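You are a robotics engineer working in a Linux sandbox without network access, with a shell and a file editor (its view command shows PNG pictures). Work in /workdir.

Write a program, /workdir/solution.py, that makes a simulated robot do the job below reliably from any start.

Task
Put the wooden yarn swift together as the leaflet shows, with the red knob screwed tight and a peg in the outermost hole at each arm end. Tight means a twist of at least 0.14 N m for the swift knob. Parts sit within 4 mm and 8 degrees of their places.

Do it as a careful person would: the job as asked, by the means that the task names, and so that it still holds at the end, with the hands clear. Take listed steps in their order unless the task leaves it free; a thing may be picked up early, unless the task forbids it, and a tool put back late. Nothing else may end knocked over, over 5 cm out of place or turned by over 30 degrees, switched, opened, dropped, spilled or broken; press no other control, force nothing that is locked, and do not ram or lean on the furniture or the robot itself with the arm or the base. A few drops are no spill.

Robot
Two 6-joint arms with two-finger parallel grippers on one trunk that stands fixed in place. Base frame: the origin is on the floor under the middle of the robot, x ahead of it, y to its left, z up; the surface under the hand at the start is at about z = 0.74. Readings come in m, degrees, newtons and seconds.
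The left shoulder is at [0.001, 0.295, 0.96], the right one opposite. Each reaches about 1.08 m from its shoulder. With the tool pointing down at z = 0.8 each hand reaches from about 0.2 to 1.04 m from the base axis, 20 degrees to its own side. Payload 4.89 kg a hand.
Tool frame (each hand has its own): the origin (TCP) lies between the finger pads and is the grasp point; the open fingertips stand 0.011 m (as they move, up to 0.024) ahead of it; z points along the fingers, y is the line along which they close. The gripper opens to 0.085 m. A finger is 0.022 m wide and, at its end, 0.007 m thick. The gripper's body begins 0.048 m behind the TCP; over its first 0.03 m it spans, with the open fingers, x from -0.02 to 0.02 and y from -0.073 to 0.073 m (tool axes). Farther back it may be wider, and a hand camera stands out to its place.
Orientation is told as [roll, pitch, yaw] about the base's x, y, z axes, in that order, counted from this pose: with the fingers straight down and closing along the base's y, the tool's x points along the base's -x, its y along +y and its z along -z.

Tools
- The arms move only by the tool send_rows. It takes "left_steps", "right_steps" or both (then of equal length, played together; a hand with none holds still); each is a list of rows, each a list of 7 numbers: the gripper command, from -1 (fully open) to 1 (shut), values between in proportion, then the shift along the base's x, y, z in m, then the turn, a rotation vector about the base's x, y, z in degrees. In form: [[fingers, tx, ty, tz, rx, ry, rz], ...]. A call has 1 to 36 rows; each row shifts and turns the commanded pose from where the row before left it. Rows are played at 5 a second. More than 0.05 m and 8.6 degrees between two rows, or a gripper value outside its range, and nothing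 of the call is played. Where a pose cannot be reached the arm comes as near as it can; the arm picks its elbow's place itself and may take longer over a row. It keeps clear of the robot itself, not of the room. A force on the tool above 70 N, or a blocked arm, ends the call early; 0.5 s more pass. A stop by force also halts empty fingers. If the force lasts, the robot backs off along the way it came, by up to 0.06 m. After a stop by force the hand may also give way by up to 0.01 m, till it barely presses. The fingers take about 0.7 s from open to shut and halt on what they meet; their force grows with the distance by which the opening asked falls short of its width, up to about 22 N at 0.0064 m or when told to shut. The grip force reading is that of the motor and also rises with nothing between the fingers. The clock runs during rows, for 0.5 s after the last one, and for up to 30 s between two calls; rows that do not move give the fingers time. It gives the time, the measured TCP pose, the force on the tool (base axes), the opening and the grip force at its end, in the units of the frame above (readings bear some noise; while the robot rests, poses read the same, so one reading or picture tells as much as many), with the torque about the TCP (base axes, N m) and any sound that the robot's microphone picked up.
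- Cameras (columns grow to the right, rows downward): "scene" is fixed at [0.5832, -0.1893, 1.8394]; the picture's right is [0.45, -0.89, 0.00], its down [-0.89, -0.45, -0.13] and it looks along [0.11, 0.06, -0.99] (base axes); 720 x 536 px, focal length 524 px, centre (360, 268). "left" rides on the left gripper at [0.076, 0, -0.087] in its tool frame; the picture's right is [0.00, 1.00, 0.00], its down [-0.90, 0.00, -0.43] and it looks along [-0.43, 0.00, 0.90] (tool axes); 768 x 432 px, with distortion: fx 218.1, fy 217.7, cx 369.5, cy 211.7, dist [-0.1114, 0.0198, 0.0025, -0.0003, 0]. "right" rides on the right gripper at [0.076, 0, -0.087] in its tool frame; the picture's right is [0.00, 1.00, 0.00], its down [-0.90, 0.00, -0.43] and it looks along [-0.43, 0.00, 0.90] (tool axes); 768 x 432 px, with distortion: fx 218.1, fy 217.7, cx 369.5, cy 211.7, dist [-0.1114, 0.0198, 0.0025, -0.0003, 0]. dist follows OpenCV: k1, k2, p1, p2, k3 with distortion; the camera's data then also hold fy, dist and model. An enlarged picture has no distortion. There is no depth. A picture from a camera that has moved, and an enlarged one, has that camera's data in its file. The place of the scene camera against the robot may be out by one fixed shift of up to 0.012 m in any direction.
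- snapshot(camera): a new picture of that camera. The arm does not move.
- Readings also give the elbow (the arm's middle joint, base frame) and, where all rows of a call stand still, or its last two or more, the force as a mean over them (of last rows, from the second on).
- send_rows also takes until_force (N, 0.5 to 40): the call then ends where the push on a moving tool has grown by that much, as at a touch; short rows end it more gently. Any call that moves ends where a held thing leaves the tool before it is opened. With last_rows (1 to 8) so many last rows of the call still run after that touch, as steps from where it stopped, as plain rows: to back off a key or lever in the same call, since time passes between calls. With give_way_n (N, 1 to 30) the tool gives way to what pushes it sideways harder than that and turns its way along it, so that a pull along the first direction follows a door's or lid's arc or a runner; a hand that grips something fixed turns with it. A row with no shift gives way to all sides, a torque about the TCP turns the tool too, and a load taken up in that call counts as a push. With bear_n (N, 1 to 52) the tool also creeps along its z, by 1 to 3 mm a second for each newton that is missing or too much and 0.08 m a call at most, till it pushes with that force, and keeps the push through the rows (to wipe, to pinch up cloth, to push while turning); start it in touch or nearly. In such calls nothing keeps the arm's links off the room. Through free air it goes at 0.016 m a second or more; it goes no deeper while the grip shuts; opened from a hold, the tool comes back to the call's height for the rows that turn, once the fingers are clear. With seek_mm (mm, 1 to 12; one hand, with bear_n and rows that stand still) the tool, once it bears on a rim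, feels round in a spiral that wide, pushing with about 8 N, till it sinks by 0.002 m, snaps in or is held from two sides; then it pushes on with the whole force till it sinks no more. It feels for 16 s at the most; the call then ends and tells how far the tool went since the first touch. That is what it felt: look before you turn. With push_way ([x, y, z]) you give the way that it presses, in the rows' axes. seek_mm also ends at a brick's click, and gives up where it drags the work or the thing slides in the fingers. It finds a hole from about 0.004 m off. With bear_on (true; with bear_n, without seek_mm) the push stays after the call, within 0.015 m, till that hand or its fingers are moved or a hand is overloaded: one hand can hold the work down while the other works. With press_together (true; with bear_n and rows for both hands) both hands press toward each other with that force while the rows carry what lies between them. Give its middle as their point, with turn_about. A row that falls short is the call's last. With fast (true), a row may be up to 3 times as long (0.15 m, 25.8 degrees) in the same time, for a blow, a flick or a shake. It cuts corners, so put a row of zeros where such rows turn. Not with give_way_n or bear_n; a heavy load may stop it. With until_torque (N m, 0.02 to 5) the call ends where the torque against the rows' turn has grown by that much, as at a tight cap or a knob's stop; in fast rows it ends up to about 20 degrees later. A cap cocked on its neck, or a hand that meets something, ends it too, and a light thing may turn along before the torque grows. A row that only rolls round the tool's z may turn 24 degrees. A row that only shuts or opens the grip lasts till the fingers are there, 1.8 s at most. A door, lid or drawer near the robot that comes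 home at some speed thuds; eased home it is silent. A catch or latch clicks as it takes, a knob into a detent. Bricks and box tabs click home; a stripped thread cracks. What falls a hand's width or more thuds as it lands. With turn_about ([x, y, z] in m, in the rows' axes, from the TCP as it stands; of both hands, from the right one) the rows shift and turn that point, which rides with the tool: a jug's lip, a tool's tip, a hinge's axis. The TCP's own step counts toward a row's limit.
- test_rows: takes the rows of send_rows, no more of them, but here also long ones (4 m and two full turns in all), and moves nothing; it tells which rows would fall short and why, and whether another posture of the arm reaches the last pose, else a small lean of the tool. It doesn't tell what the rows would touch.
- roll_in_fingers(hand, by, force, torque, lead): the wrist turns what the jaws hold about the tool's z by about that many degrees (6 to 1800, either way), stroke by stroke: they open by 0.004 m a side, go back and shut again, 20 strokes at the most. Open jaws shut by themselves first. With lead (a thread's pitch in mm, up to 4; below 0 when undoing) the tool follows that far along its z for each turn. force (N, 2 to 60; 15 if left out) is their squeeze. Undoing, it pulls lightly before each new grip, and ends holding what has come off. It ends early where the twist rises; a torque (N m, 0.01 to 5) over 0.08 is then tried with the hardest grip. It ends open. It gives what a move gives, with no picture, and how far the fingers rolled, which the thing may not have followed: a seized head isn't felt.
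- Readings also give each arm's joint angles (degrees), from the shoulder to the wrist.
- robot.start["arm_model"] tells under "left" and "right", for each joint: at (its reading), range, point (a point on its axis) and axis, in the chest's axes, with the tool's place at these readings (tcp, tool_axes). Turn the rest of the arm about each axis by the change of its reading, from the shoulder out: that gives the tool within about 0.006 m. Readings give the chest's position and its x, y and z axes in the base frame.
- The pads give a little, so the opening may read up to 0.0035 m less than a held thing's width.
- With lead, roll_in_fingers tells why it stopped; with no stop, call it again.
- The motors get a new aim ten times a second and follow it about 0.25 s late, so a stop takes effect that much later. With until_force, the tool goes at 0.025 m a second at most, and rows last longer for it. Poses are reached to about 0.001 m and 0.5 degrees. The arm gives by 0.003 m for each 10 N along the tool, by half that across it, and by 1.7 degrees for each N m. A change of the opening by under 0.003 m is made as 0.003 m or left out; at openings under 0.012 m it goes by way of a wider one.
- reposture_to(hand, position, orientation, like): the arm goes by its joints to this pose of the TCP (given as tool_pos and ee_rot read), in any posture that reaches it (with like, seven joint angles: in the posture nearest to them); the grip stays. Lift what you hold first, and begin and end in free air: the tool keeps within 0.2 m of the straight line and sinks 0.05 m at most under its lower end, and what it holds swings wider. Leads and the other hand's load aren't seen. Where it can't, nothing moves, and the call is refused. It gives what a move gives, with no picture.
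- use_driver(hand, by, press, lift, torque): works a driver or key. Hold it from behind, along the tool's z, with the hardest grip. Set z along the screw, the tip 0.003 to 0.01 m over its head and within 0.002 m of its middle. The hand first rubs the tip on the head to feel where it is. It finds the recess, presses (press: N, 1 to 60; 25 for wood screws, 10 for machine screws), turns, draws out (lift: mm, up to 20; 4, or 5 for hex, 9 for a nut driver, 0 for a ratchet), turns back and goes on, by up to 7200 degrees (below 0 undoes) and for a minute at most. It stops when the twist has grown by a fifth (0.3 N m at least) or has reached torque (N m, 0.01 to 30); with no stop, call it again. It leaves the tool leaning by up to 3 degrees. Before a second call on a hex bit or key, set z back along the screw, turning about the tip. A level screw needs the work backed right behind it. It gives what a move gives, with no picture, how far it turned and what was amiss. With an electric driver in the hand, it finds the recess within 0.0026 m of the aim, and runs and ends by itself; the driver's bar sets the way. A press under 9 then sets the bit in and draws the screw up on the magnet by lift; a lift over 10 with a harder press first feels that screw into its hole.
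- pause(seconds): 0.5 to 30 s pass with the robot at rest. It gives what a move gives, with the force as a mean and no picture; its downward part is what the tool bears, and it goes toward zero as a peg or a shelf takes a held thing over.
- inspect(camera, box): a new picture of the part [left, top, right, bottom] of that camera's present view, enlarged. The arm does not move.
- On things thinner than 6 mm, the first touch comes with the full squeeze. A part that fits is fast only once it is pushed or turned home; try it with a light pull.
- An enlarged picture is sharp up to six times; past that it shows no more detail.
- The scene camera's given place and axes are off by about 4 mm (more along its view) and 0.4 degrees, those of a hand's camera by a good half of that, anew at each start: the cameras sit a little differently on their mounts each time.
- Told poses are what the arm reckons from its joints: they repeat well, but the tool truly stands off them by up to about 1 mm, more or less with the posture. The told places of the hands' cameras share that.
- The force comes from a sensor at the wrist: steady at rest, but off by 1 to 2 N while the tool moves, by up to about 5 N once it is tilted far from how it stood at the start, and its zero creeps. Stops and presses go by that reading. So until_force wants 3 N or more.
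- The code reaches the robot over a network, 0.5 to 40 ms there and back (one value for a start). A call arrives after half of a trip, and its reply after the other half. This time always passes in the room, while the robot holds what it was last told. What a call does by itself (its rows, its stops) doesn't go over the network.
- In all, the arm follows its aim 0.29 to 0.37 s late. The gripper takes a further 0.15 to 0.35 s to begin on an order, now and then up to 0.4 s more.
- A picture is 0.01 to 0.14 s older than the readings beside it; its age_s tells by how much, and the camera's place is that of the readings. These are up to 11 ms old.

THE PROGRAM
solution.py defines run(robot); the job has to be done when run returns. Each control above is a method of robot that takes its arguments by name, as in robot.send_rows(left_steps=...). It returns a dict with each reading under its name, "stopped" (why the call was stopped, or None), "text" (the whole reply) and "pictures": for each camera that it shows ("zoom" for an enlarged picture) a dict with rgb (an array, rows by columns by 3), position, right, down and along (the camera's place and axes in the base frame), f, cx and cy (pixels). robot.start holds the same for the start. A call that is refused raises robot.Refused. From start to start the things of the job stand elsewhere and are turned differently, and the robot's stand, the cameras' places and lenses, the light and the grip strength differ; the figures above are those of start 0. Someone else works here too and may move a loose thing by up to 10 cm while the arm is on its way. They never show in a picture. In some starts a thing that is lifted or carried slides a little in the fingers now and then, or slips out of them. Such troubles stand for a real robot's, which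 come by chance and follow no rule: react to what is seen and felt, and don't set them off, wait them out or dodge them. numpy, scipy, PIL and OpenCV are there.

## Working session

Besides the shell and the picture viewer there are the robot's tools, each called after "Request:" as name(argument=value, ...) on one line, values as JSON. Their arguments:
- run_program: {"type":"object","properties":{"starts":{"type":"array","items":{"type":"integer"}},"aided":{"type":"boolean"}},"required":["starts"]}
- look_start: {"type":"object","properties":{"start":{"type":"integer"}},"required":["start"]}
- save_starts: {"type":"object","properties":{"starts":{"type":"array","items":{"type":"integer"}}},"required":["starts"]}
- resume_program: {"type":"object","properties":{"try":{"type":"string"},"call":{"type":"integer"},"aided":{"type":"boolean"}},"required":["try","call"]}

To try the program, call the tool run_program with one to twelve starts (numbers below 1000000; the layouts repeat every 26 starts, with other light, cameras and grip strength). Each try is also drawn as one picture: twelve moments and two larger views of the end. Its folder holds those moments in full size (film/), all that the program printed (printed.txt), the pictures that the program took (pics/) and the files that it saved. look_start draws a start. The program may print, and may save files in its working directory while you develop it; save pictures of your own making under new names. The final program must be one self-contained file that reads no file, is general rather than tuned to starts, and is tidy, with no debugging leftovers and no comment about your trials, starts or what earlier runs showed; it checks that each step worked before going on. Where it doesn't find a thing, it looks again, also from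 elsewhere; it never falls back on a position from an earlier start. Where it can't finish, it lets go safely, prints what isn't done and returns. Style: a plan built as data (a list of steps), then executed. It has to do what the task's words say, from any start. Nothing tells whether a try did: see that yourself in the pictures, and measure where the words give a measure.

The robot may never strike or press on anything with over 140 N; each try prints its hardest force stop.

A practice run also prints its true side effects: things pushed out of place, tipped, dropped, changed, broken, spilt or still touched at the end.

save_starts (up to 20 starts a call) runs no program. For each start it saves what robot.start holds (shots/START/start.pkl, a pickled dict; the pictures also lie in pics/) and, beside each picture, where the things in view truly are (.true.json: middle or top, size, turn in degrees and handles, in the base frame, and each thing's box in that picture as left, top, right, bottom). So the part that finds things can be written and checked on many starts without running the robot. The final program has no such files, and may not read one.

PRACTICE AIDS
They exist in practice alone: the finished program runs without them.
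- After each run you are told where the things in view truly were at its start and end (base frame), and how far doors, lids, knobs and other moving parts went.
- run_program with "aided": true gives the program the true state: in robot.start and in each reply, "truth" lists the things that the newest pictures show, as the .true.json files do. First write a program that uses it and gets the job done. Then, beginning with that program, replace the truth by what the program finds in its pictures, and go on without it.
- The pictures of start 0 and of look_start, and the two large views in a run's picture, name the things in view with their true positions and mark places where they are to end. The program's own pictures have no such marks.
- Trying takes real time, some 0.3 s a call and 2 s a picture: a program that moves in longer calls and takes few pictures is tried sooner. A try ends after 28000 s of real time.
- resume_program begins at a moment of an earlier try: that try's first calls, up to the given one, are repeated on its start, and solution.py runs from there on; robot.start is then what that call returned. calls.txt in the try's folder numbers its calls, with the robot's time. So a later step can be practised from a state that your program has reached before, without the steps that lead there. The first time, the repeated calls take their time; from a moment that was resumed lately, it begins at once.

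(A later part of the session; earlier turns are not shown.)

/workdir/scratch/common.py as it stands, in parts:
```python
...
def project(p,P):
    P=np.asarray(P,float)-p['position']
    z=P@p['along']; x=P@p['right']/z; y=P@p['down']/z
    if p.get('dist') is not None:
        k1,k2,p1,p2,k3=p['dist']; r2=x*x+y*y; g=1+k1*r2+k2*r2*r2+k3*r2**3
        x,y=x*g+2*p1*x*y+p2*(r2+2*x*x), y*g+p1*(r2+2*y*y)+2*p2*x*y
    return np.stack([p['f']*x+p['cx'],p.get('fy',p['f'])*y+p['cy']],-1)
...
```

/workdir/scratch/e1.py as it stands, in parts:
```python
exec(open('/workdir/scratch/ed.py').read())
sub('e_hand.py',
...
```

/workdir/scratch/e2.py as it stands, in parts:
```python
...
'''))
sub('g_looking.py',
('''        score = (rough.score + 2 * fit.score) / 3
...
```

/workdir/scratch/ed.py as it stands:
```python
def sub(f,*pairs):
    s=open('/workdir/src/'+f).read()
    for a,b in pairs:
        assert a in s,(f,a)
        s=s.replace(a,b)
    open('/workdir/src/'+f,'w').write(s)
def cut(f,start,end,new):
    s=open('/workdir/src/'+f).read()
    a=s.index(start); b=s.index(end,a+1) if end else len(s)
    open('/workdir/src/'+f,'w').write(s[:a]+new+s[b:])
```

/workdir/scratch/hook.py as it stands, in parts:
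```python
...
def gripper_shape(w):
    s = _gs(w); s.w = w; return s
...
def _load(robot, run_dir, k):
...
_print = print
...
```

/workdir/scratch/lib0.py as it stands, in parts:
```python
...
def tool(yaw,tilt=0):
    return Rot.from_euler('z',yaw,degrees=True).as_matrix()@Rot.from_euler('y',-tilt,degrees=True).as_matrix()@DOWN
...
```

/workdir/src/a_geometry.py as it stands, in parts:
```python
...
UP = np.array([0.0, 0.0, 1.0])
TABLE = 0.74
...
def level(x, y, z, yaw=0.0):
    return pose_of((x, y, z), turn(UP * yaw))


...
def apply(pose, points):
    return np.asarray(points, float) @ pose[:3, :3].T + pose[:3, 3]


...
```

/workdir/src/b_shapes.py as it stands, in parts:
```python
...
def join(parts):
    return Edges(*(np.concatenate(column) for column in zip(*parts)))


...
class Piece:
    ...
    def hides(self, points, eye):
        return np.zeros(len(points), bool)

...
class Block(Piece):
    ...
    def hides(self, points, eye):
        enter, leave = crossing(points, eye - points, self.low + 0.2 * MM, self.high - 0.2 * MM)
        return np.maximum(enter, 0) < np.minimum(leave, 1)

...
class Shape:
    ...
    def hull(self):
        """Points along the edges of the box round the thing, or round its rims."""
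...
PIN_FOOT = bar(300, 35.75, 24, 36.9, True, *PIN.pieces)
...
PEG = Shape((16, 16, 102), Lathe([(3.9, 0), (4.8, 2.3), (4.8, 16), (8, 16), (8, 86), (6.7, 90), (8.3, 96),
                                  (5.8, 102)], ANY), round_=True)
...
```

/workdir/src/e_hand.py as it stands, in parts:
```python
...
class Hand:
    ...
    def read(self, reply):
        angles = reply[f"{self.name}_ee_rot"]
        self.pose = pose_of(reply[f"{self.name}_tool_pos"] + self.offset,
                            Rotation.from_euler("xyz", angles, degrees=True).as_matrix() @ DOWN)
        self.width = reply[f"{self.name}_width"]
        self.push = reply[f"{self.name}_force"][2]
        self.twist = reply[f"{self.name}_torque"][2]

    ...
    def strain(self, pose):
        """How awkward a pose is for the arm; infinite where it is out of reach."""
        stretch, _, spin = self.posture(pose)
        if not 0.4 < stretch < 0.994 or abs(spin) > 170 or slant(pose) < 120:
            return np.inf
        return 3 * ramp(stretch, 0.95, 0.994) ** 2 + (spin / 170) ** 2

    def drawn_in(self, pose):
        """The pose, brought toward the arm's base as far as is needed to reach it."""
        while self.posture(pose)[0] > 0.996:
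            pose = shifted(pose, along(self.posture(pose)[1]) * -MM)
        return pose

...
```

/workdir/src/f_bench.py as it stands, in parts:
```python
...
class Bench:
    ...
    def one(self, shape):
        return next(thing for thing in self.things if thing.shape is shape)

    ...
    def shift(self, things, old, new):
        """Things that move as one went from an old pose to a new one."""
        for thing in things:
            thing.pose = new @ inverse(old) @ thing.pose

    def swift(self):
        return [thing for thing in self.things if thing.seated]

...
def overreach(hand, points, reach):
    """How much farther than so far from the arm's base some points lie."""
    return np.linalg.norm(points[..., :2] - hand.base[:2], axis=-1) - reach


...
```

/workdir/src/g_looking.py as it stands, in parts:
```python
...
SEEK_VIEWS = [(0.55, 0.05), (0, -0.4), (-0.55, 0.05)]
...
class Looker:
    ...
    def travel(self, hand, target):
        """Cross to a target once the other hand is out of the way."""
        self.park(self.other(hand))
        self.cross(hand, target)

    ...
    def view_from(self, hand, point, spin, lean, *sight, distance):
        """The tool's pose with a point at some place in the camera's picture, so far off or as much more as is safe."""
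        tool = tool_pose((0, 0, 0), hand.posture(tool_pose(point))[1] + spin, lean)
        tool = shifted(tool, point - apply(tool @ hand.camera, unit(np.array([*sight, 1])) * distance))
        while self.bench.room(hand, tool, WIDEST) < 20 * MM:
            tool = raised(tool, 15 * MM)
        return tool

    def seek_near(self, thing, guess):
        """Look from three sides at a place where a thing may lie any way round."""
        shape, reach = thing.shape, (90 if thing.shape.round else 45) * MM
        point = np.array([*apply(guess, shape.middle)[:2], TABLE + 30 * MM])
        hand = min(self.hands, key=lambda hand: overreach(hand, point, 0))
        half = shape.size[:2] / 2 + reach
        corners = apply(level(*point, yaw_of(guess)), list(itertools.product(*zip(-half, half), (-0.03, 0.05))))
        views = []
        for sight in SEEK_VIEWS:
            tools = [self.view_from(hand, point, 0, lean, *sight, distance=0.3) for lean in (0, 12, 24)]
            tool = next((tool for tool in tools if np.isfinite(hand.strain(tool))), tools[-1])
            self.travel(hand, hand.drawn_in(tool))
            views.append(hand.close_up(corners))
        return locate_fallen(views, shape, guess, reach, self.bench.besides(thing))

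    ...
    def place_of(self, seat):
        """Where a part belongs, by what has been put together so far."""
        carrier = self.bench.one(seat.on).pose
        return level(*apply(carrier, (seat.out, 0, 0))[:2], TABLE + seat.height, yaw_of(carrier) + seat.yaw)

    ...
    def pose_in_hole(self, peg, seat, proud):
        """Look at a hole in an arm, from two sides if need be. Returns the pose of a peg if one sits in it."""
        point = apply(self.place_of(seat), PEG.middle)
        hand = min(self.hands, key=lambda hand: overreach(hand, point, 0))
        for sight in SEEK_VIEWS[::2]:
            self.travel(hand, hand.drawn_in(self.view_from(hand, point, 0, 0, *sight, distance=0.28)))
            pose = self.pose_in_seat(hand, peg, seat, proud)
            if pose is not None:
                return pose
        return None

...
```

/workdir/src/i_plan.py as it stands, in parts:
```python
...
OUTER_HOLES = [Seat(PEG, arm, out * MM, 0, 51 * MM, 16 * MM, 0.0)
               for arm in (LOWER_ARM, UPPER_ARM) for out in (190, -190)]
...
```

View /workdir/scratch/a.png

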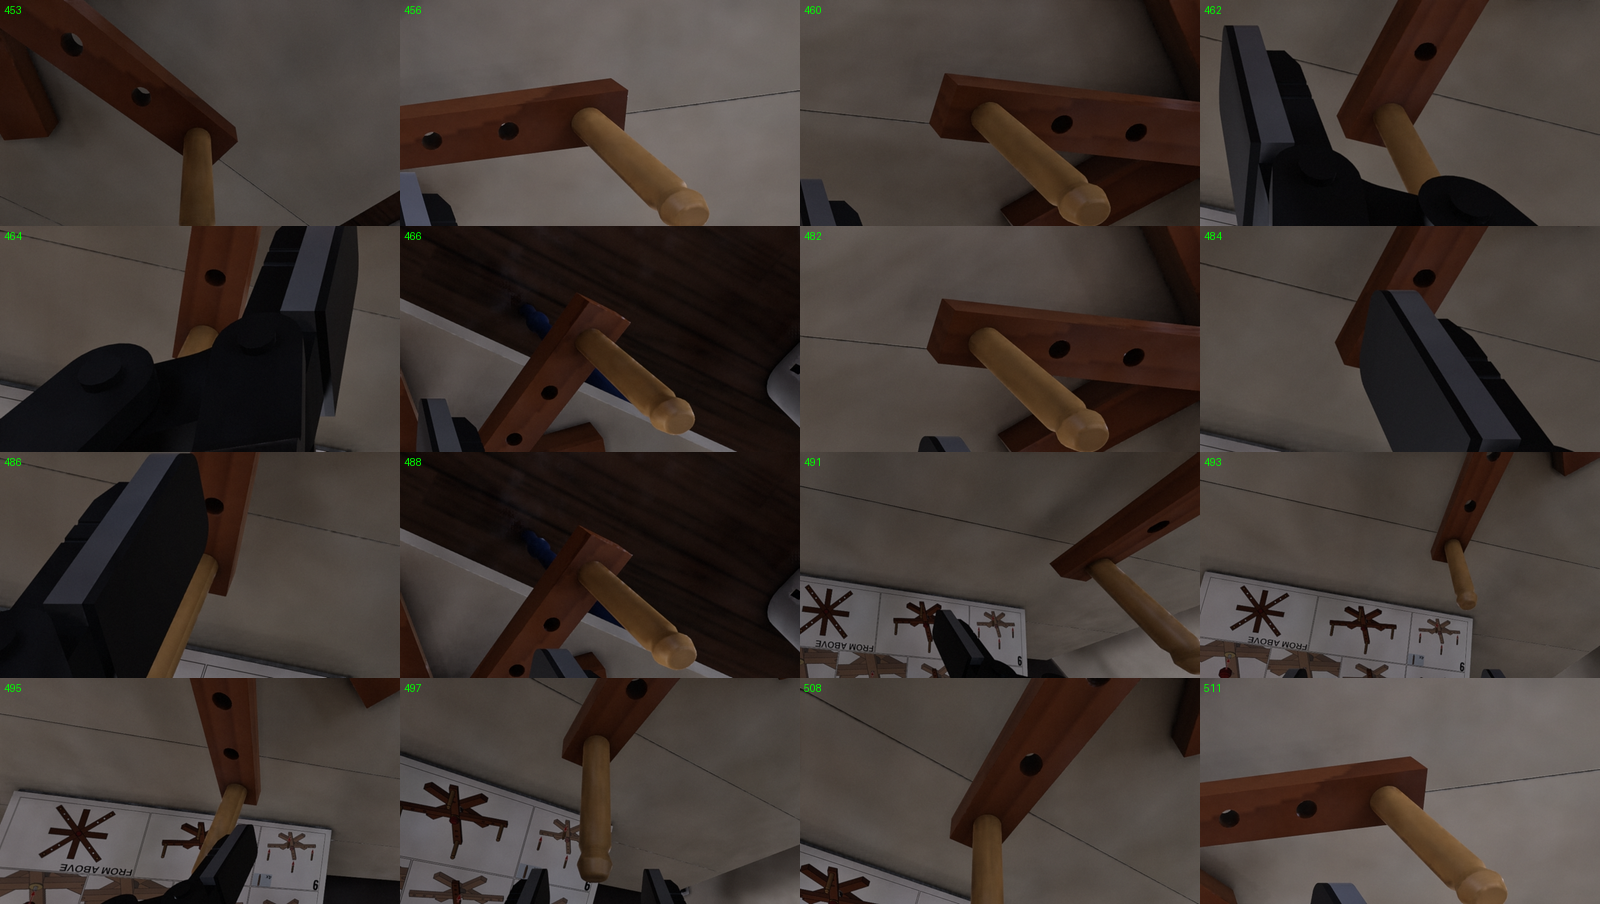

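```bash
cd /workdir && cat src/e_hand.py; grep -n "def gripper_shape" -A28 src/*.py; cat scratch/hook.py; cat build.sh; cat scratch/dev.py; sed -n 1,60p scratch/t54.py
```

```text
# ---------------------------------------------------------------- the hands

DOWN = np.diag([-1.0, 1.0, -1.0])
WIDEST = 85 * MM


def tool_pose(position, yaw=0.0, lean=0.0):
    """The tool pointing down and leaning toward the yaw; its camera is on the side away from the yaw."""
    return pose_of(position, turn(UP * yaw) @ turn((0, -lean, 0)) @ DOWN)


class Hand:
    """One arm with its gripper and camera. It keeps track of the pose it was told and of what it holds."""

    def __init__(self, robot, name):
        self.robot, self.name = robot, name
        model = robot.start["arm_model"][name]
        points, axes = np.array(model["point"]), np.array(model["axis"])
        self.base = points[0] + robot.start["chest position"]
        self.sideways = (points[5] - points[0]) @ axes[1]
        self.span = np.linalg.norm(np.cross(np.diff(points[[1, 3, 4]], axis=0), axes[1]), axis=1).sum()
        self.wrist = abs((points[6] - points[5]) @ axes[5])
        self.length = abs((model["tcp"] - points[5]) @ axes[6])
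        self.offset = np.zeros(3)
        self.read(robot.start)
        self.aim, self.opening = self.pose, WIDEST
        self.lens = View(robot.start["pictures"][name])
        self.camera, self.mount = inverse(self.pose) @ self.lens.told, np.eye(4)
        self.held, self.hold, self.idle_push = None, None, 0.0

    def read(self, reply):
        angles = reply[f"{self.name}_ee_rot"]
        self.pose = pose_of(reply[f"{self.name}_tool_pos"] + self.offset,
                            Rotation.from_euler("xyz", angles, degrees=True).as_matrix() @ DOWN)
        self.width = reply[f"{self.name}_width"]
        self.push = reply[f"{self.name}_force"][2]
        self.twist = reply[f"{self.name}_torque"][2]

    def correct(self, mount, shift):
        """Take over how the camera sits on its mount and how far the arm's reckoning is out."""
        self.mount, self.offset = mount, self.offset + shift
        self.pose, self.aim = shifted(self.pose, shift), shifted(self.aim, shift)

    def bones(self, pose):
        """For a tool pose: the arm's heading, the axis of the middle wrist joint, and where the forearm ends."""
        centre = pose[:3, 3] - self.length * pose[:3, 2] - self.base
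        heading = bearing(centre) - np.degrees(np.arcsin(np.clip(self.sideways / np.hypot(*centre[:2]), -1, 1)))
        across = along(heading + 90)
        outward = unit(np.cross(pose[:3, 2], across))
        return heading, outward, centre - self.sideways * across - self.wrist * outward

    def posture(self, pose):
        """For a tool pose: the share of its span that the arm needs, its heading and the tool's spin from that."""
        heading, outward, joint = self.bones(pose)
        return np.linalg.norm(joint) / self.span, heading, bearing(-outward @ pose[:3, :2])

    def hulls(self, pose, opening):
        """Balls (x, y, z and radius) that cover the gripper, and balls that cover wrist and forearm."""
        gripper = gripper_hull(opening)
        gripper[:, :3] = apply(pose, gripper[:, :3])
        heading, _, joint = self.bones(pose)
        across = along(heading + 90)
        elbow = (joint + unit(np.cross(joint, across)) * np.sqrt(max(self.span ** 2 - joint @ joint, 0))) / 2
        links = np.vstack([np.linspace(joint, joint + self.sideways * across, 4), np.linspace(joint, elbow, 9)])
        return gripper, np.insert(links + self.base, 3, 62 * MM, axis=1)

    def strain(self, pose):
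        """How awkward a pose is for the arm; infinite where it is out of reach."""
        stretch, _, spin = self.posture(pose)
        if not 0.4 < stretch < 0.994 or abs(spin) > 170 or slant(pose) < 120:
            return np.inf
        return 3 * ramp(stretch, 0.95, 0.994) ** 2 + (spin / 170) ** 2

    def drawn_in(self, pose):
        """The pose, brought toward the arm's base as far as is needed to reach it."""
        while self.posture(pose)[0] > 0.996:
            pose = shifted(pose, along(self.posture(pose)[1]) * -MM)
        return pose

    def between(self, start, end, pace, turn_pace=8):
        """Poses on the way from one pose to another; the wrist never turns through its dead angle."""
        ends = []
        for pose in (start, end):
            _, heading, spin = self.posture(pose)
            lean = turn_between(turn(UP * (heading + spin)) @ DOWN, pose[:3, :3])
            ends.append(np.concatenate([pose[:3, 3], lean, [heading + spin]]))
        change = ends[1] - ends[0]
        count = max(np.linalg.norm(change[:3]) / pace, (np.linalg.norm(change[3:6]) + abs(change[6])) / turn_pace, 1)
        return [pose_of(v[:3], turn(v[3:6]) @ turn(UP * v[6]) @ DOWN)
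                for v in np.linspace(*ends, int(np.ceil(count)) + 1)[1:]]

    def play(self, poses, **options):
        """Send the rows that lead through the poses. Returns why the arm stopped early, if it did."""
        fingers = 1 - 2 * self.opening / WIDEST
        for first in range(0, len(poses), 36):
            path = [self.aim, *poses[first:first + 36]]
            rows = [[float(value) for value in (fingers, *(b - a)[:3, 3], *turn_between(a[:3, :3], b[:3, :3]))]
                    for a, b in zip(path, path[1:])]
            reply = self.robot.send_rows(**{f"{self.name}_steps": rows}, **options)
            self.read(reply)
            astray = np.linalg.norm((self.pose - path[-1])[:3, 3]) > 2.5 * MM
            self.aim = self.pose if reply["stopped"] or astray else path[-1]
            self.check_hold()
            if reply["stopped"]:
                return reply["stopped"]
        return None

    def check_hold(self):
        if self.held and self.width < self.held.shape.width_in(self.hold) - 7 * MM:
            lost, self.held = self.held, None
            lost.pose = self.pose @ self.hold
            raise lost.doubt("slipped out of the fingers")

    def move(self, *targets, pace=40 * MM):
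        """Go through free air and come to rest."""
        for way in (targets, targets[-1:]):
            stops = [self.aim, *way]
            path = [self.drawn_in(pose) for a, b in zip(stops, stops[1:]) for pose in self.between(a, b, pace)]
            stopped = self.play(path + path[-1:] * 2)
            if stopped:
                break
            if np.linalg.norm((self.pose - path[-1])[:3, 3]) < 2.5 * MM:
                return
        raise Trouble(f"the {self.name} hand did not get where it was sent ({stopped})")

    def sink(self, height, pace, force=4.0):
        """Go slowly straight down until the TCP is at a height, or to a touch. Returns whether there was one."""
        target = raised(self.aim, height - self.aim[2, 3])
        return self.play(self.between(self.aim, target, pace), until_force=force) is not None

    def press(self, poses, force, **options):
        """Go through some poses while pressing straight down."""
        return self.play(poses, bear_n=max(1.0, float(force + self.idle_push)), push_way=[0, 0, -1], **options)

    def roll(self, angle):
        """Turn what stands between the fingers, stroke by stroke. Returns whether it began to resist."""
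        reply = self.robot.roll_in_fingers(hand=self.name, by=angle, force=15, torque=0.07, lead=PITCH / MM)
        self.read(reply)
        self.aim, self.opening = self.pose, self.width
        return reply["stopped"] is not None

    def swing(self, axis, angle, step):
        """Poses that turn the tool clockwise about an upright line through a point."""
        centre = pose_of(axis)
        return [centre @ level(0, 0, 0, -yaw) @ inverse(centre) @ self.aim
                for yaw in np.linspace(0, angle, round(abs(angle) / step) + 1)]

    def settle(self, target, point=(0, 0, 0), play=0.4 * MM):
        """Put a point of the tool right where a pose has it. Coming from one side makes the joints' friction repeat."""
        aside = UP * 5 * MM + along(self.posture(target)[1] + 90) * 2.5 * MM
        for gain in (1, 1, 0.7, 0.5):
            self.aim = shifted(self.aim, gain * (apply(self.pose, point) - apply(self.aim, point)))
            self.play([shifted(target, aside * share) for share in (1, 1, 1, 0.5, 0, 0)])
            if np.linalg.norm((apply(self.pose, point) - apply(target, point))[:2]) < play:
                break
        self.aim, self.idle_push = raised(self.aim, (self.pose - self.aim)[2, 3]), self.push

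    def set_opening(self, opening):
        self.opening = min(opening, WIDEST)
        self.play([self.aim])

    def view(self, picture):
        view = View({**picture, "position": picture["position"] + self.offset}, self.mount)
        view.tool = view.told @ inverse(self.camera)
        view.blockers.append((gripper_shape(self.width), view.tool))
        return view

    def overview(self):
        return self.view(self.robot.snapshot(camera=self.name)["pictures"][self.name])

    def close_up(self, points):
        """An enlarged picture of the region round some points."""
        pixels = self.lens.project(points, self.pose @ self.camera @ self.mount)
        low, high = np.clip(pixels.min(0), 0, self.lens.size), np.clip(pixels.max(0), 0, self.lens.size)
        half = np.minimum(np.maximum((high - low) / 2 + 6, (64, 36)), self.lens.size / 2)
        middle = np.clip((low + high) / 2, half, self.lens.size - half)
        box = [int(round(value)) for value in (*(middle - half), *(middle + half))]
        return self.view(self.robot.inspect(camera=self.name, box=box)["pictures"]["zoom"])
src/b_shapes.py:308:def gripper_shape(opening):
src/b_shapes.py-309-    """The gripper as it blocks its own camera's sight, in the tool's axes."""
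src/b_shapes.py-310-    inner, tip = opening / MM / 2 - 0.5, reach_of_fingers(opening) / MM + 1
src/b_shapes.py-311-    blocks = [Block((-40, -40, -140), (40, 40, -70)), Block((-21, -40, -75), (21, 40, -46))]
src/b_shapes.py-312-    for side in (1, -1):
src/b_shapes.py-313-        for half, outer, front in ((12.5, inner + 14, tip), (18, 80, tip - 36)):
src/b_shapes.py-314-            near, far = sorted((side * inner, side * outer))
src/b_shapes.py-315-            blocks.append(Block((-half, near, -90), (half, far, front)))
src/b_shapes.py-316-    return Shape((0, 0, 0), *blocks)
src/b_shapes.py-317-
src/b_shapes.py-318-
src/b_shapes.py-319-def gripper_hull(opening):
src/b_shapes.py-320-    """Balls (x, y, z and radius in the tool's axes) that cover fingers, body, camera and wrist."""
src/b_shapes.py-321-    inner, tip = opening / MM / 2, reach_of_fingers(opening) / MM
src/b_shapes.py-322-    balls = [(x, side * (inner + share * thick), tip - back, 0)
src/b_shapes.py-323-             for back, half, thick in ((0, 11, 7), (10, 11, 8), (22, 11, 10), (34, 13, 14), (46, 19, 25), (58, 19, 35))
src/b_shapes.py-324-             for x in np.linspace(-half, half, 5) for share in (0, 0.5, 1) for side in (1, -1)]
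src/b_shapes.py-325-    balls += [(x, y, z, 8) for x in (-12, 0, 12) for y in np.linspace(-65, 65, 11) for z in (-56, -70)]
src/b_shapes.py-326-    balls += [(0, 0, -115, 45), (0, 0, -150, 45), (0, 0, -190, 48), (0, 0, -242, 65), (80, 0, -98, 33)]
src/b_shapes.py-327-    return np.array(balls) * MM


# ======== DEV HOOK ========
import pickle, time, os, sys
np.set_printoptions(precision=1, suppress=True, linewidth=200)
_LOG = open('log.txt', 'w')
def log(*a, out=False):
    print(*a, file=_LOG, flush=True)
    if out: print(*a)
def _ps(p): return f"{p[:3,3]*1000} yaw {yaw_of(p):.1f} sl {min(slant(p),180-slant(p)):.1f}"
_NAMES = {v: k for k, v in list(globals().items()) if isinstance(v, Shape)}
_SEEN = set()
class _Proxy:
    def __init__(s, r): s.r = r; s.n = 0; s.pics = 0; s.start = r.start; s.Refused = r.Refused; s.t = 0; s.drop = None; s.step = 0
    def __getattr__(s, name):
        f = getattr(s.r, name)
        def call(**k):
            s.n += 1; rep = f(**k); s.t = rep.get('t', s.t)
            for p in rep.get('pictures', {}).values(): p['no'] = s.n
            h = k.get('hand') or k.get('camera') or ('left' if 'left_steps' in k else 'right')
            if name in ('inspect', 'snapshot'): log(f'#{s.n} {name} {h} {k.get("box","")}')
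            elif h + '_tool_pos' in rep:
                rows = k.get(h + '_steps', []); o = {a: b for a, b in k.items() if not a.endswith('_steps')}
                log(f'#{s.n} t{s.t} {name[:4]} {h[0]} {len(rows)}r d{np.sum(rows,0)[1:4]*1000 if rows else ""} {o or ""} -> {np.array(rep[h+"_tool_pos"])*1000} {rep[h+"_ee_rot"]} w{rep[h+"_width"]*1000:.1f} F{rep[h+"_force"]} T{rep[h+"_torque"]} {rep["stopped"] or ""} {rep.get("sound","")} e{rep[h+"_joint angles"][3]}')
                txt = ' | '.join(l for l in rep['text'].split('\n') if l.strip() and 'joints allow' not in l and not l.startswith(('left_', 'right_', 'chest', 't:')))
                if txt not in _SEEN and not rep['stopped'] or name != 'send_rows' or any(k in txt.lower() for k in ('sound', 'heard', 'short', 'reach')): log('   TEXT', txt)
                _SEEN.add(txt)
            return rep
        def dropping(**k):
            key = s.drop and s.drop['hand'].name + '_steps'
            if not s.drop or key not in k: return call(**k)
            if not s.drop['hand'].held: s.drop = None; return call(**k)
            if s.drop['skip'] > 0: s.drop['skip'] -= 1; return call(**k)
            d, s.drop = s.drop, None
            rows = k[key]; n = int(d['share'] * len(rows)); g = 1 - 2 * (d['hand'].width + 0.016) / 0.085
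            log(f"   INJECT drop of {d['hand'].held.name} at row {n} of {len(rows)}", out=True)
            call(**{key: (rows[:n] + [[g, *r[1:]] for r in rows[n:n + 4]] + [[g, 0, 0, 0, 0, 0, 0]] * 3)[:36]}, **{a: b for a, b in k.items() if a == 'until_force'})
            call(**{key: [[g, 0, 0, 0, 0, 0, 0]]})
            rep = call(**{key: [[1, 0, 0, 0, 0, 0, 0]]}); rep['stopped'] = 'injected'
            return rep
        return dropping if name == 'send_rows' else call
_vi = View.__init__
def _vinit(self, picture, *a, **k):
    _vi(self, picture, *a, **k); self.no = picture.get('no', 0)
    self.meta = {k: v for k, v in picture.items() if k != 'rgb'}; self.meta['sum'] = int(np.asarray(picture['rgb']).astype(np.int64).sum())
_gs = gripper_shape
def gripper_shape(w):
    s = _gs(w); s.w = w; return s
def _enc(sh): return _NAMES.get(sh) or (('grip', sh.w) if hasattr(sh, 'w') else [(_enc(m.shape), m.pose) for m in sh.pieces])
_REC = open('fits.pkl', 'wb')
View.__init__ = _vinit
_count = [0]
def _draw(view, shape, pose, others, name):
    im = view.rgb.astype(np.uint8).copy()
    e, px, n = view.edges(shape, pose, others)
    for p, q, k in zip(px, n, e.kinds):
        cv2.line(im, tuple(((p + q * 1.5) * 16).astype(int)), tuple(((p + q * 5) * 16).astype(int)), [(255,255,0),(0,255,0),(0,255,255),(255,0,255),(0,128,255)][k], 1, cv2.LINE_AA, 4)
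    cv2.imwrite(name, im[..., ::-1], [cv2.IMWRITE_JPEG_QUALITY, 85])
_refine = refine
def refine(views, shape, guess, spread, play=2 * MM, others=(), prior=None):
    fit = _refine(views, shape, guess, spread, play, others, prior)
    if sys._getframe(1).f_code.co_name == 'polished': return fit
    nm = _NAMES.get(shape, 'GROUP'); _count[0] += 1
    fr = sys._getframe(1); loc = fr.f_locals if fr.f_code.co_name == 'locate' else None
    pickle.dump(dict(n=_count[0], caller=(fr.f_back if loc else fr).f_code.co_name, views=[(v.meta, v.pose, [(_enc(a), b) for a, b in v.blockers]) for v in views], shape=_enc(shape), guess=guess, spread=spread, play=play,
        others=[(_enc(a), b) for a, b in others], prior=prior, fit=tuple(fit), locate={k: loc[k] for k in ('guess', 'reach', 'turn_reach', 'height')} if loc else None), _REC); _REC.flush()
    log(f'   fit{_count[0]} {nm} #{views[0].no} {_ps(fit.pose)} d{(fit.pose-guess)[:3,3]*1000} score {fit.score:.2f} ' + ' '.join(f'{k}:{v:.2f}' for k, v in sorted(fit.marks.items())))
    if views[0].distortion is None and shape is not LEAFLET: _draw(views[0], shape, fit.pose, others, f'f{_count[0]:03d}_{nm}.jpg')
    return fit
_lf = locate_fallen; _SEEKS = open('seeks.pkl', 'wb')
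def locate_fallen(views, shape, guess, reach, others):
    t = time.process_time(); fit = _lf(views, shape, guess, reach, others); _count[0] += 1; nm = _NAMES[shape]
    pickle.dump(dict(n=_count[0], views=[(v.meta, v.pose, [(_enc(a), b) for a, b in v.blockers]) for v in views], shape=nm, guess=guess, reach=reach, others=[(_enc(a), b) for a, b in others], fit=tuple(fit)), _SEEKS); _SEEKS.flush()
    log(f'   SEEK{_count[0]} {nm} guess {guess[:2,3]*1000} -> ' + (f'{_ps(fit.pose)} tilt {slant(fit.pose):.0f} score {fit.score:.2f}' if fit.pose is not None else 'none'), f'{time.process_time()-t:.0f}s', out=True)
    for i, v in enumerate(views): _draw(v, shape, guess if fit.pose is None else fit.pose, others, f's{_count[0]:03d}_{i}_{nm}.jpg')
    return fit
_cal = calibrate
def calibrate(views, shape, guess, others):
    m, fits = _cal(views, shape, guess, others)
    log('   CALIB', m[:3,3]*1000, np.round(turn_between(np.eye(3), m[:3,:3]), 2).tolist(), 'bar', _ps(fits[0].pose), [round(f.score, 2) for f in fits])
    return m, fits
def _wrap(cls, name, show):
    f = getattr(cls, name)
    def g(self, *a, **k):
        t = time.time(); r = f(self, *a, **k); show(self, a, r, time.time() - t); return r
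    setattr(cls, name, g)
_wrap(Handler, 'choose_grip', lambda s, a, r, t: log(f'   GRIP {t:.1f}s', (r[0].name, r[1].name, 'cost', round(r[2].cost, 1), round(r[3].cost, 1), 'open', round(r[3].opening*1000), _ps(r[3].pose @ r[2].tool)) if r else None))
_wrap(Handler, 'lower', lambda s, a, r, t: log(f'   LOWER left {r*1000:.1f} of {a[2]*1000:.0f}', out=False))
_wrap(Looker, 'measure_hold', lambda s, a, r, t: log('   HOLD', a[0].hold[:3,3]*1000, turn_between(DOWN, a[0].hold[:3,:3])))
_SEATS = [p[2] for p in PLAN if len(p) > 2 and isinstance(p[2], Seat)] + OUTER_HOLES
def _save(w, name):
    r = w.robot; views = w.bench.map.views if w.bench.map else []
    st = dict(step=r.step, top=w.bench.map.top if w.bench.map else None, site=w.site, call=r.n,
              things=[{k: _SEATS.index(v) if k == 'seat' and v else v for k, v in t.__dict__.items() if k != 'shape'} for t in w.bench.things],
              hands=[dict(aim=h.aim, opening=h.opening, mount=h.mount, offset=h.offset, camera=h.camera, hold=h.hold, held=w.bench.things.index(h.held) if h.held else None) for h in w.hands])
    pickle.dump(st, open(name, 'wb'))
def _load(robot, run_dir, k):
    st = pickle.load(open(f'{run_dir}/state{k}.pkl', 'rb')); s0 = pickle.load(open(f'{run_dir}/start.pkl', 'rb'))
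    now = robot.start; robot.start = s0; w = Worker(robot); robot.n = st['call']
    pickle.dump(s0, open('start.pkl', 'wb'))
    w.site = st['site']
    w.bench.map = TableMap.__new__(TableMap); w.bench.map.top = st['top']; w.bench.map.views = []
    for t, d in zip(w.bench.things, st['things']):
        t.__dict__.update(d); t.seat = None if t.seat is None else _SEATS[t.seat]
        if not isinstance(t.taken_from, list): t.taken_from = []
    robot.step = st.get('step', k) if isinstance(k, str) else k
    for h, d in zip(w.hands, st['hands']):
        h.__dict__.update(d); h.held = None if d['held'] is None else w.bench.things[d['held']]; h.pose = h.aim; h.width = h.opening
        if h.name + '_tool_pos' in now: h.read(now)
    return w
_print = print
def print(*a, **k):
    if a and isinstance(a[0], str) and a[0].startswith('Trouble') and 'file' not in k: _print(*a, file=_LOG, flush=True)
    _print(*a, **k)
_rec = Worker.recover
def _recover(self):
    _save(self, f'staterec{self.robot.n}.pkl'); log(f'== RECOVER call {self.robot.n} t {self.robot.t}', out=True); _rec(self)
Worker.recover = _recover
_wrap(Worker, 'twist_in', lambda s, a, r, t: log(f'   TWIST {r} left {((a[0].pose @ a[0].hold)[2,3]-0.791)*1000:.1f}', out=not r))
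_wrap(Worker, 'wrench', lambda s, a, r, t: log(f'   WRENCH {r:.2f}', out=True))
_wrap(Looker, 'verify', lambda s, a, r, t: log(f'   VERIFY {a[0].name} {r.score:.2f}'))
RESUME = None; _DONE = []
def run(robot):
    import traceback
    robot = _Proxy(robot); t0 = time.time()
    if RESUME: w = _load(robot, *RESUME)
    else:
        pickle.dump(dict(robot.start), open('start.pkl', 'wb')); w = Worker(robot)
    try:
        for k, (name, action, *details) in enumerate(PLAN):
            if k < robot.step: continue
            robot.step = k
            if RESUME and isinstance(RESUME[1], str) and not _DONE:
                def action(w, *d, inner=action):
                    if not _DONE: _DONE.append(1); w.recover()
                    return inner(w, *d)
            if 'before' in globals() and before(w, k) == 'stop': break
            _save(w, f'state{k}.pkl'); log(f'== {k} {name} (call {robot.n}, t {robot.t}, real {time.time()-t0:.0f})')
            w.carry_out(action, details)
        _save(w, f'state{len(PLAN)}.pkl'); log(f'== end {len(PLAN)} (call {robot.n}, t {robot.t}, real {time.time()-t0:.0f})', out=True)
        if 'extra' in globals(): extra(w)
        else: w.stand_down()
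    except Exception:
        log(traceback.format_exc()); log(f'FAILED in step {k} call {robot.n}:', traceback.format_exc().strip().split('\n')[-1], out=True)
        w.stand_down()
#!/bin/bash
# usage: build.sh [final | dev [run_dir step [extra.py]]]
cd /workdir; cat src/*.py > solution.py
if [ "$1" != final ]; then cat scratch/hook.py >> solution.py
 [ -n "$2" ] && [ "$2" != - ] && echo "RESUME = ('/workdir/runs/$2', $3)" >> solution.py
 [ -n "$4" ] && cat $4 >> solution.py
fi
mkdir -p /tmp/b; cd /tmp/b; python /workdir/solution.py
import sys,glob,json,time,pickle
import numpy as np
from PIL import Image
for f in sorted(glob.glob('/workdir/src/*.py')): exec(compile(open(f).read(),f,'exec'))
np.set_printoptions(precision=2,suppress=True,linewidth=170)
def pic(path):
    d=json.load(open(path.replace('.png','.json')))
    for k in ('position','right','down','along','dist'):
        if k in d: d[k]=np.array(d[k],float)
    d['rgb']=np.array(Image.open(path).convert('RGB')); return d
def draw(view,items,others=(),scale=1):
    im=cv2.resize(view.rgb.astype(np.uint8),None,fx=scale,fy=scale,interpolation=cv2.INTER_CUBIC)
    col=[(255,255,0),(0,255,0),(0,255,255),(255,0,255),(0,128,255)]
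    for sh,pose in items:
        e,px,n=view.edges(sh,pose,others)
        for p,q,k in zip(px,n,e.kinds):
            p=(p+0.5)*scale-0.5
            cv2.line(im,tuple((p*16).astype(int)),tuple(((p+q*3)*16).astype(int)),col[k],1,cv2.LINE_AA,4)
    return im
def sheet(ims,cols,out):
    h=max(i.shape[0] for i in ims); w=max(i.shape[1] for i in ims)
    W=np.zeros((h*((len(ims)+cols-1)//cols),w*cols,3),np.uint8)
    for k,i in enumerate(ims): W[k//cols*h:k//cols*h+i.shape[0],k%cols*w:k%cols*w+i.shape[1]]=i
    Image.fromarray(W).save(out)
def show(f): return f"{f.pose[:3,3]*1000} yaw {yaw_of(f.pose):.2f} slant {slant(f.pose):.2f} score {f.score:.2f} "+' '.join(f'{k}:{v:.2f}' for k,v in sorted(f.marks.items()))
def dec(e):
    if isinstance(e,str): return globals()[e]
    if isinstance(e,tuple): return gripper_shape(e[1])
    return group(np.eye(4),[(dec(a),b) for a,b in e])
_idx={}
def rgb_of(run,total):
    if run not in _idx:
        _idx[run]={int(np.array(Image.open(f).convert('RGB')).astype(np.int64).sum()):f for f in glob.glob(f'/workdir/runs/{run}/pics/*.png')}
    return np.array(Image.open(_idx[run][total]).convert('RGB'))
def records(run):
    f=open(f'/workdir/runs/{run}/fits.pkl','rb')
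    while True:
        try: r=pickle.load(f)
        except EOFError: return
        r['run']=run; yield r
def load(r):
    vs=[]
    for meta,pose,bl in r['views']:
        v=View({**meta,'rgb':rgb_of(r['run'],meta['sum'])}); v.pose=pose; v.blockers=[(dec(a),b) for a,b in bl]; vs.append(v)
    return vs,dec(r['shape']),[(dec(a),b) for a,b in r['others']]
def replay(r):
    vs,sh,ot=load(r); L=r['locate']
    return (locate(vs,sh,L['guess'],L['reach'],L['turn_reach'],L['height'],ot) if L else refine(vs,sh,r['guess'],r['spread'],r['play'],ot,r['prior'])),vs,sh,ot
# planning fuzz: a peg lies somewhere near the swift; perfect execution
exec(open('/workdir/scratch/dev.py').read())
import os
exec(open('/workdir/scratch/hook.py').read().replace("open('log.txt', 'w')","open('/dev/null','w')").replace("open('fits.pkl', 'wb')","open('/dev/null','wb')").replace("open('seeks.pkl', 'wb')","open('/dev/null','wb')").replace("open('start.pkl', 'wb')","open('/dev/null','wb')"))
class R: start={}; Refused=KeyError; n=0; t=0
Worker.recover=_rec
T=[]
def print(*a,**k):
    if 'GRIP' not in a[0]: T.append(a[0].replace('Trouble: ','!').replace('the fingers cannot get at the peg','noget'))
def turn_arms(s,angle):
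    way=s.choose_turn(angle)
    if way:
        ax=s.bench.one(PIN_FOOT).pose; s.bench.shift(s.bench.rotor(),ax,ax@level(0,0,0,angle-s.arms_askew())); T.append(f'turn{angle}')
    return bool(way)
def drag_clear(s,t):
    for _ in range(4):
        h,p,st,shift,b=s.choose_drag(t); t.pose=shifted(t.pose,shift*(.55 if np.linalg.norm(shift)<.017 else .75)); T.append(f'drag{np.linalg.norm(shift)*1000:.0f}/{180-slant(p.tool):.0f}'); flop(s,t)
        if s.choose_grip([t],None,loose=True): return
def flop(s,t):
    p=PEG.posed((*apply(t.pose,PEG.middle)[:2],TABLE+8*MM),turn(UP*bearing(t.pose[:3,2]))@turn((0,90,0)))
    if min(sh.distance(q,apply(p,np.outer(np.linspace(.004,.096,24),UP))).min() for sh,q in s.bench.besides(t))>6*MM: t.pose=p
def take(s,h,t,g,st): t.pose=st.pose; h.held=t; h.hold=inverse(g.tool); t.taken_from=[]; t.racked=False
def put_down(s,h,spots):
    t=h.held
    for sp in spots:
        st=s.stance_at(h,t,sp,h.hold)
        if st.pose is not None: t.pose=st.pose; h.held=None; T.append('lay'); return
    raise Trouble('cannot put down')
Worker.turn_arms=turn_arms; Worker.drag_clear=drag_clear; Worker.take=take; Worker.put_down=put_down
Worker.survey=lambda s:[]; Worker.free_hands=lambda s:None
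def act(s):
    free=[x for x in OUTER_HOLES if not s.is_filled(x)]
    s.take_for(s.next_hole(OUTER_HOLES) if hasattr(s,'next_hole') else max(free,key=lambda seat:s.place_of(seat)[0,3]-sum(o.on is seat.on for o in free)))
RUNS=sorted(glob.glob('/workdir/runs/060_*')+glob.glob('/workdir/runs/077_*'))
def case(seed):
    rng=np.random.default_rng(seed); run=RUNS[rng.integers(len(RUNS))]; k=int(rng.integers(14,18))
    if not os.path.exists(f'{run}/state{k}.pkl'): return None
    w=_load(R(),run,k); b=w.bench; foot=b.one(PIN_FOOT).pose
    if any(t.shape is PEG and not(t.seated or t.racked) for t in b.things): return None
    peg=next(t for t in b.things if t.shape is PEG and t.racked); peg.racked=False
    for _ in range(3000):
        mode=rng.choice(['free','foot','rack','prop'],p=[.35,.4,.15,.1])
        c=(b.one(RACK).pose if mode=='rack' else foot)[:3,3]
        xy=c+along(rng.uniform(0,360))*rng.uniform(0.05,0.17 if mode!='free' else .26); yaw=rng.uniform(0,360)
        if mode in('foot','rack') and rng.random()<.6: yaw=yaw_of(b.one(RACK).pose if mode=='rack' else foot)+90*rng.integers(4)+rng.normal()*5
        pose=PEG.posed((*xy[:2],TABLE+(8 if mode!='prop' else 22)*MM),turn(UP*yaw)@turn((0,90 if mode!='prop' else rng.choice([73,107]),0)))
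        pts=apply(pose,np.outer(np.linspace(.004,.096,24),UP))
        g=min(sh.distance(p,pts).min() for sh,p in b.besides(peg))-8*MM
        if b.map.inside(pts).min()>10*MM and g>0 and (mode=='free' or g<(10 if mode!='prop' else 3)*MM): break
    else: return None
    peg.pose=pose
    return w,peg,mode,run,k
if __name__=='__main__' and len(sys.argv)>2:
  for seed in (range(int(sys.argv[1]),int(sys.argv[2])) if sys.argv[1]!='-' else map(int,sys.argv[2:])):
    c=case(seed)
    if not c: continue
    w,peg,mode,run,k=c; T.clear(); t0=time.time(); p0=peg.pose; first=[1]; TRIES=4
    def action(s):
        if first: first.pop(); raise Trouble('')
        act(s)
```

```bash
cd /workdir && cat > scratch/t60.py <<'E'
# line of sight to a seated peg from the check views
exec(open('/workdir/scratch/dev.py').read())
import os
exec(open('/workdir/scratch/hook.py').read().replace("open('log.txt', 'w')","open('/dev/null','w')").replace("open('fits.pkl', 'wb')","open('/dev/null','wb')").replace("open('seeks.pkl', 'wb')","open('/dev/null','wb')").replace("open('start.pkl', 'wb')","open('/dev/null','wb')"))
class R: start={}; Refused=KeyError; n=0; t=0
run=[r for r in sorted(glob.glob('/workdir/runs/077_*')) if os.path.exists(r+'/state19.pkl')][0]
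def share(h,tool,place,op):
    pts=np.vstack([apply(place,PEG.hull()*(1,1,1)), apply(place,np.outer(np.linspace(.016,.1,30),UP))])
    pts=pts[pts[:,2]>place[2,3]+.015]
    cam=tool@h.camera
    hid=gripper_shape(op).hides(tool,pts,cam[:3,3])
    px=h.lens.project(pts,cam)
    out=((px<0)|(px>h.lens.size)).any(1)
    return 1-(hid|out).mean()
for x,y in [(.69,-.15),(.75,-.1),(.78,.04),(.806,-.012),(.83,-.05),(.83,-.2),(.85,-.05)]:
  for yaw in (0,20,45):
    w=_load(R(),run,19); b=w.bench; foot=b.one(PIN_FOOT).pose
    b.shift(b.swift(),foot,level(x,y,TABLE,yaw-45))
    row=[]
    for seat in OUTER_HOLES:
        place=w.place_of(seat); point=apply(place,PEG.middle)
        h=min(w.hands,key=lambda hand: overreach(hand,point,0))
        old=[];new=[]
        for sight in SEEK_VIEWS:
            tools=[w.view_from(h,point,0,lean,*sight,distance=.28) for lean in (0,12,24)]
            k=next((i for i,t in enumerate(tools) if np.isfinite(h.strain(t))),2)
            old.append(min(share(h,h.drawn_in(tools[0]),place,op) for op in (.03,.085)))
            new.append(f"{min(share(h,h.drawn_in(tools[k]),place,op) for op in (.03,.085)):.1f}/{k}")
        if min(old)<.9 or any(not n.startswith('1.0') for n in new): row.append(f"({point[0]:.2f},{point[1]:.2f}) old {np.round(old,1)} new {' '.join(new)}")
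    _print(x,y,yaw,*row,sep='\n     ' if row else ' ')
E
python scratch/t60.py 2>&1 | tr -s ' ' | head -150
```

```text
0.69 -0.15 0
0.69 -0.15 20
0.69 -0.15 45
0.75
 -0.1
 0
 (0.94,-0.10) old [1. 1. 0.1] new 0.9/1 1.0/2 0.9/1
0.75
 -0.1
 20
 (0.93,-0.04) old [0.9 1. 0. ] new 0.9/1 1.0/2 0.9/1
0.75
 -0.1
 45
 (0.89,0.03) old [0.8 1. 1. ] new 0.9/1 1.0/2 1.0/0
0.78
 0.04
 0
 (0.97,0.04) old [0. 1. 0.] new 0.9/2 1.0/2 0.9/1
0.78
 0.04
 20
 (0.96,0.10) old [0. 1. 0.8] new 0.9/1 1.0/2 0.9/1
0.78
 0.04
 45
 (0.91,-0.10) old [1. 1. 0.8] new 1.0/0 1.0/2 0.9/1
0.806
 -0.012
 0
 (1.00,-0.01) old [0. 1. 0.] new 0.8/2 1.0/2 0.9/2
0.806
 -0.012
 20
 (0.98,0.05) old [0. 1. 0.] new 0.9/2 1.0/2 0.9/1
0.806
 -0.012
 45
 (0.94,0.12) old [0.2 1. 1. ] new 0.9/1 1.0/2 1.0/0
 (0.94,-0.15) old [1. 1. 0.7] new 1.0/0 1.0/2 0.9/1
0.83
 -0.05
 0
 (1.02,-0.05) old [0. 1. 0.] new 0.8/2 1.0/2 0.9/2
0.83
 -0.05
 20
 (1.01,0.01) old [0. 1. 0.] new 0.9/2 1.0/2 0.9/2
0.83
 -0.05
 45
 (0.97,0.08) old [0. 1. 0.4] new 0.9/1 1.0/2 0.9/1
 (0.96,-0.19) old [1. 1. 0.1] new 0.9/1 1.0/2 0.9/1
0.83
 -0.2
 0
 (1.02,-0.20) old [0. 1. 0.] new 0.9/1 1.0/2 0.9/2
0.83
 -0.2
 20
 (1.01,-0.14) old [0. 1. 0.] new 0.9/1 1.0/2 0.9/2
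0.83
 -0.2
 45
 (0.97,-0.07) old [0.3 1. 0. ] new 0.9/1 1.0/2 0.9/1
 (0.96,-0.34) old [1. 1. 0.9] new 1.0/0 1.0/2 0.9/1
0.85
 -0.05
 0
 (1.04,-0.05) old [0. 1. 0.] new 0.8/2 1.0/2 0.9/2
0.85
 -0.05
 20
 (1.03,0.01) old [0. 1. 0.] new 0.9/2 1.0/2 0.9/2
0.85
 -0.05
 45
 (0.99,0.08) old [0. 1. 0.] new 0.9/2 1.0/2 0.9/1
 (0.98,-0.19) old [0.8 1. 0. ] new 0.9/1 1.0/2 0.9/1
```

```bash
cd /workdir && python - <<'E'
exec(open('scratch/ed.py').read())
sub('g_looking.py',
('''    def seek_near(self, thing, guess):
''','''    def face(self, hand, point, sight, distance):
        """Bring a point to some place in the camera's picture. A far one needs a lean, or the fingers would hide it."""
        tools = [self.view_from(hand, point, 0, lean, *sight, distance=distance) for lean in (0, 12, 24)]
        tool = next((tool for tool in tools if np.isfinite(hand.strain(tool))), tools[-1])
        self.travel(hand, hand.drawn_in(tool))

    def seek_near(self, thing, guess):
'''),
('''            tools = [self.view_from(hand, point, 0, lean, *sight, distance=0.3) for lean in (0, 12, 24)]
            tool = next((tool for tool in tools if np.isfinite(hand.strain(tool))), tools[-1])
            self.travel(hand, hand.drawn_in(tool))
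''','''            self.face(hand, point, sight, 0.3)
'''),
('''            self.travel(hand, hand.drawn_in(self.view_from(hand, point, 0, 0, *sight, distance=0.28)))
''','''            self.face(hand, point, sight, 0.28)
'''))
E
./build.sh final; awk 'length>120' solution.py; python scratch/lint.py | grep -v -E "CELL|CORNER|eye"; diff backups/final_080.py solution.py; cp solution.py backups/final_081.py; cp -r src backups/src_081; df -h /workdir | tail -1
```

```text
1583a1584,1589
>     def face(self, hand, point, sight, distance):
>         """Bring a point to some place in the camera's picture. A far one needs a lean, or the fingers would hide it."""
>         tools = [self.view_from(hand, point, 0, lean, *sight, distance=distance) for lean in (0, 12, 24)]
>         tool = next((tool for tool in tools if np.isfinite(hand.strain(tool))), tools[-1])
>         self.travel(hand, hand.drawn_in(tool))
> 
1593,1595c1599
<             tools = [self.view_from(hand, point, 0, lean, *sight, distance=0.3) for lean in (0, 12, 24)]
<             tool = next((tool for tool in tools if np.isfinite(hand.strain(tool))), tools[-1])
<             self.travel(hand, hand.drawn_in(tool))
---
>             self.face(hand, point, sight, 0.3)
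1703c1707
<             self.travel(hand, hand.drawn_in(self.view_from(hand, point, 0, 0, *sight, distance=0.28)))
---
>             self.face(hand, point, sight, 0.28)
/dev/vda        252G  3.8G   78G   5% /
```

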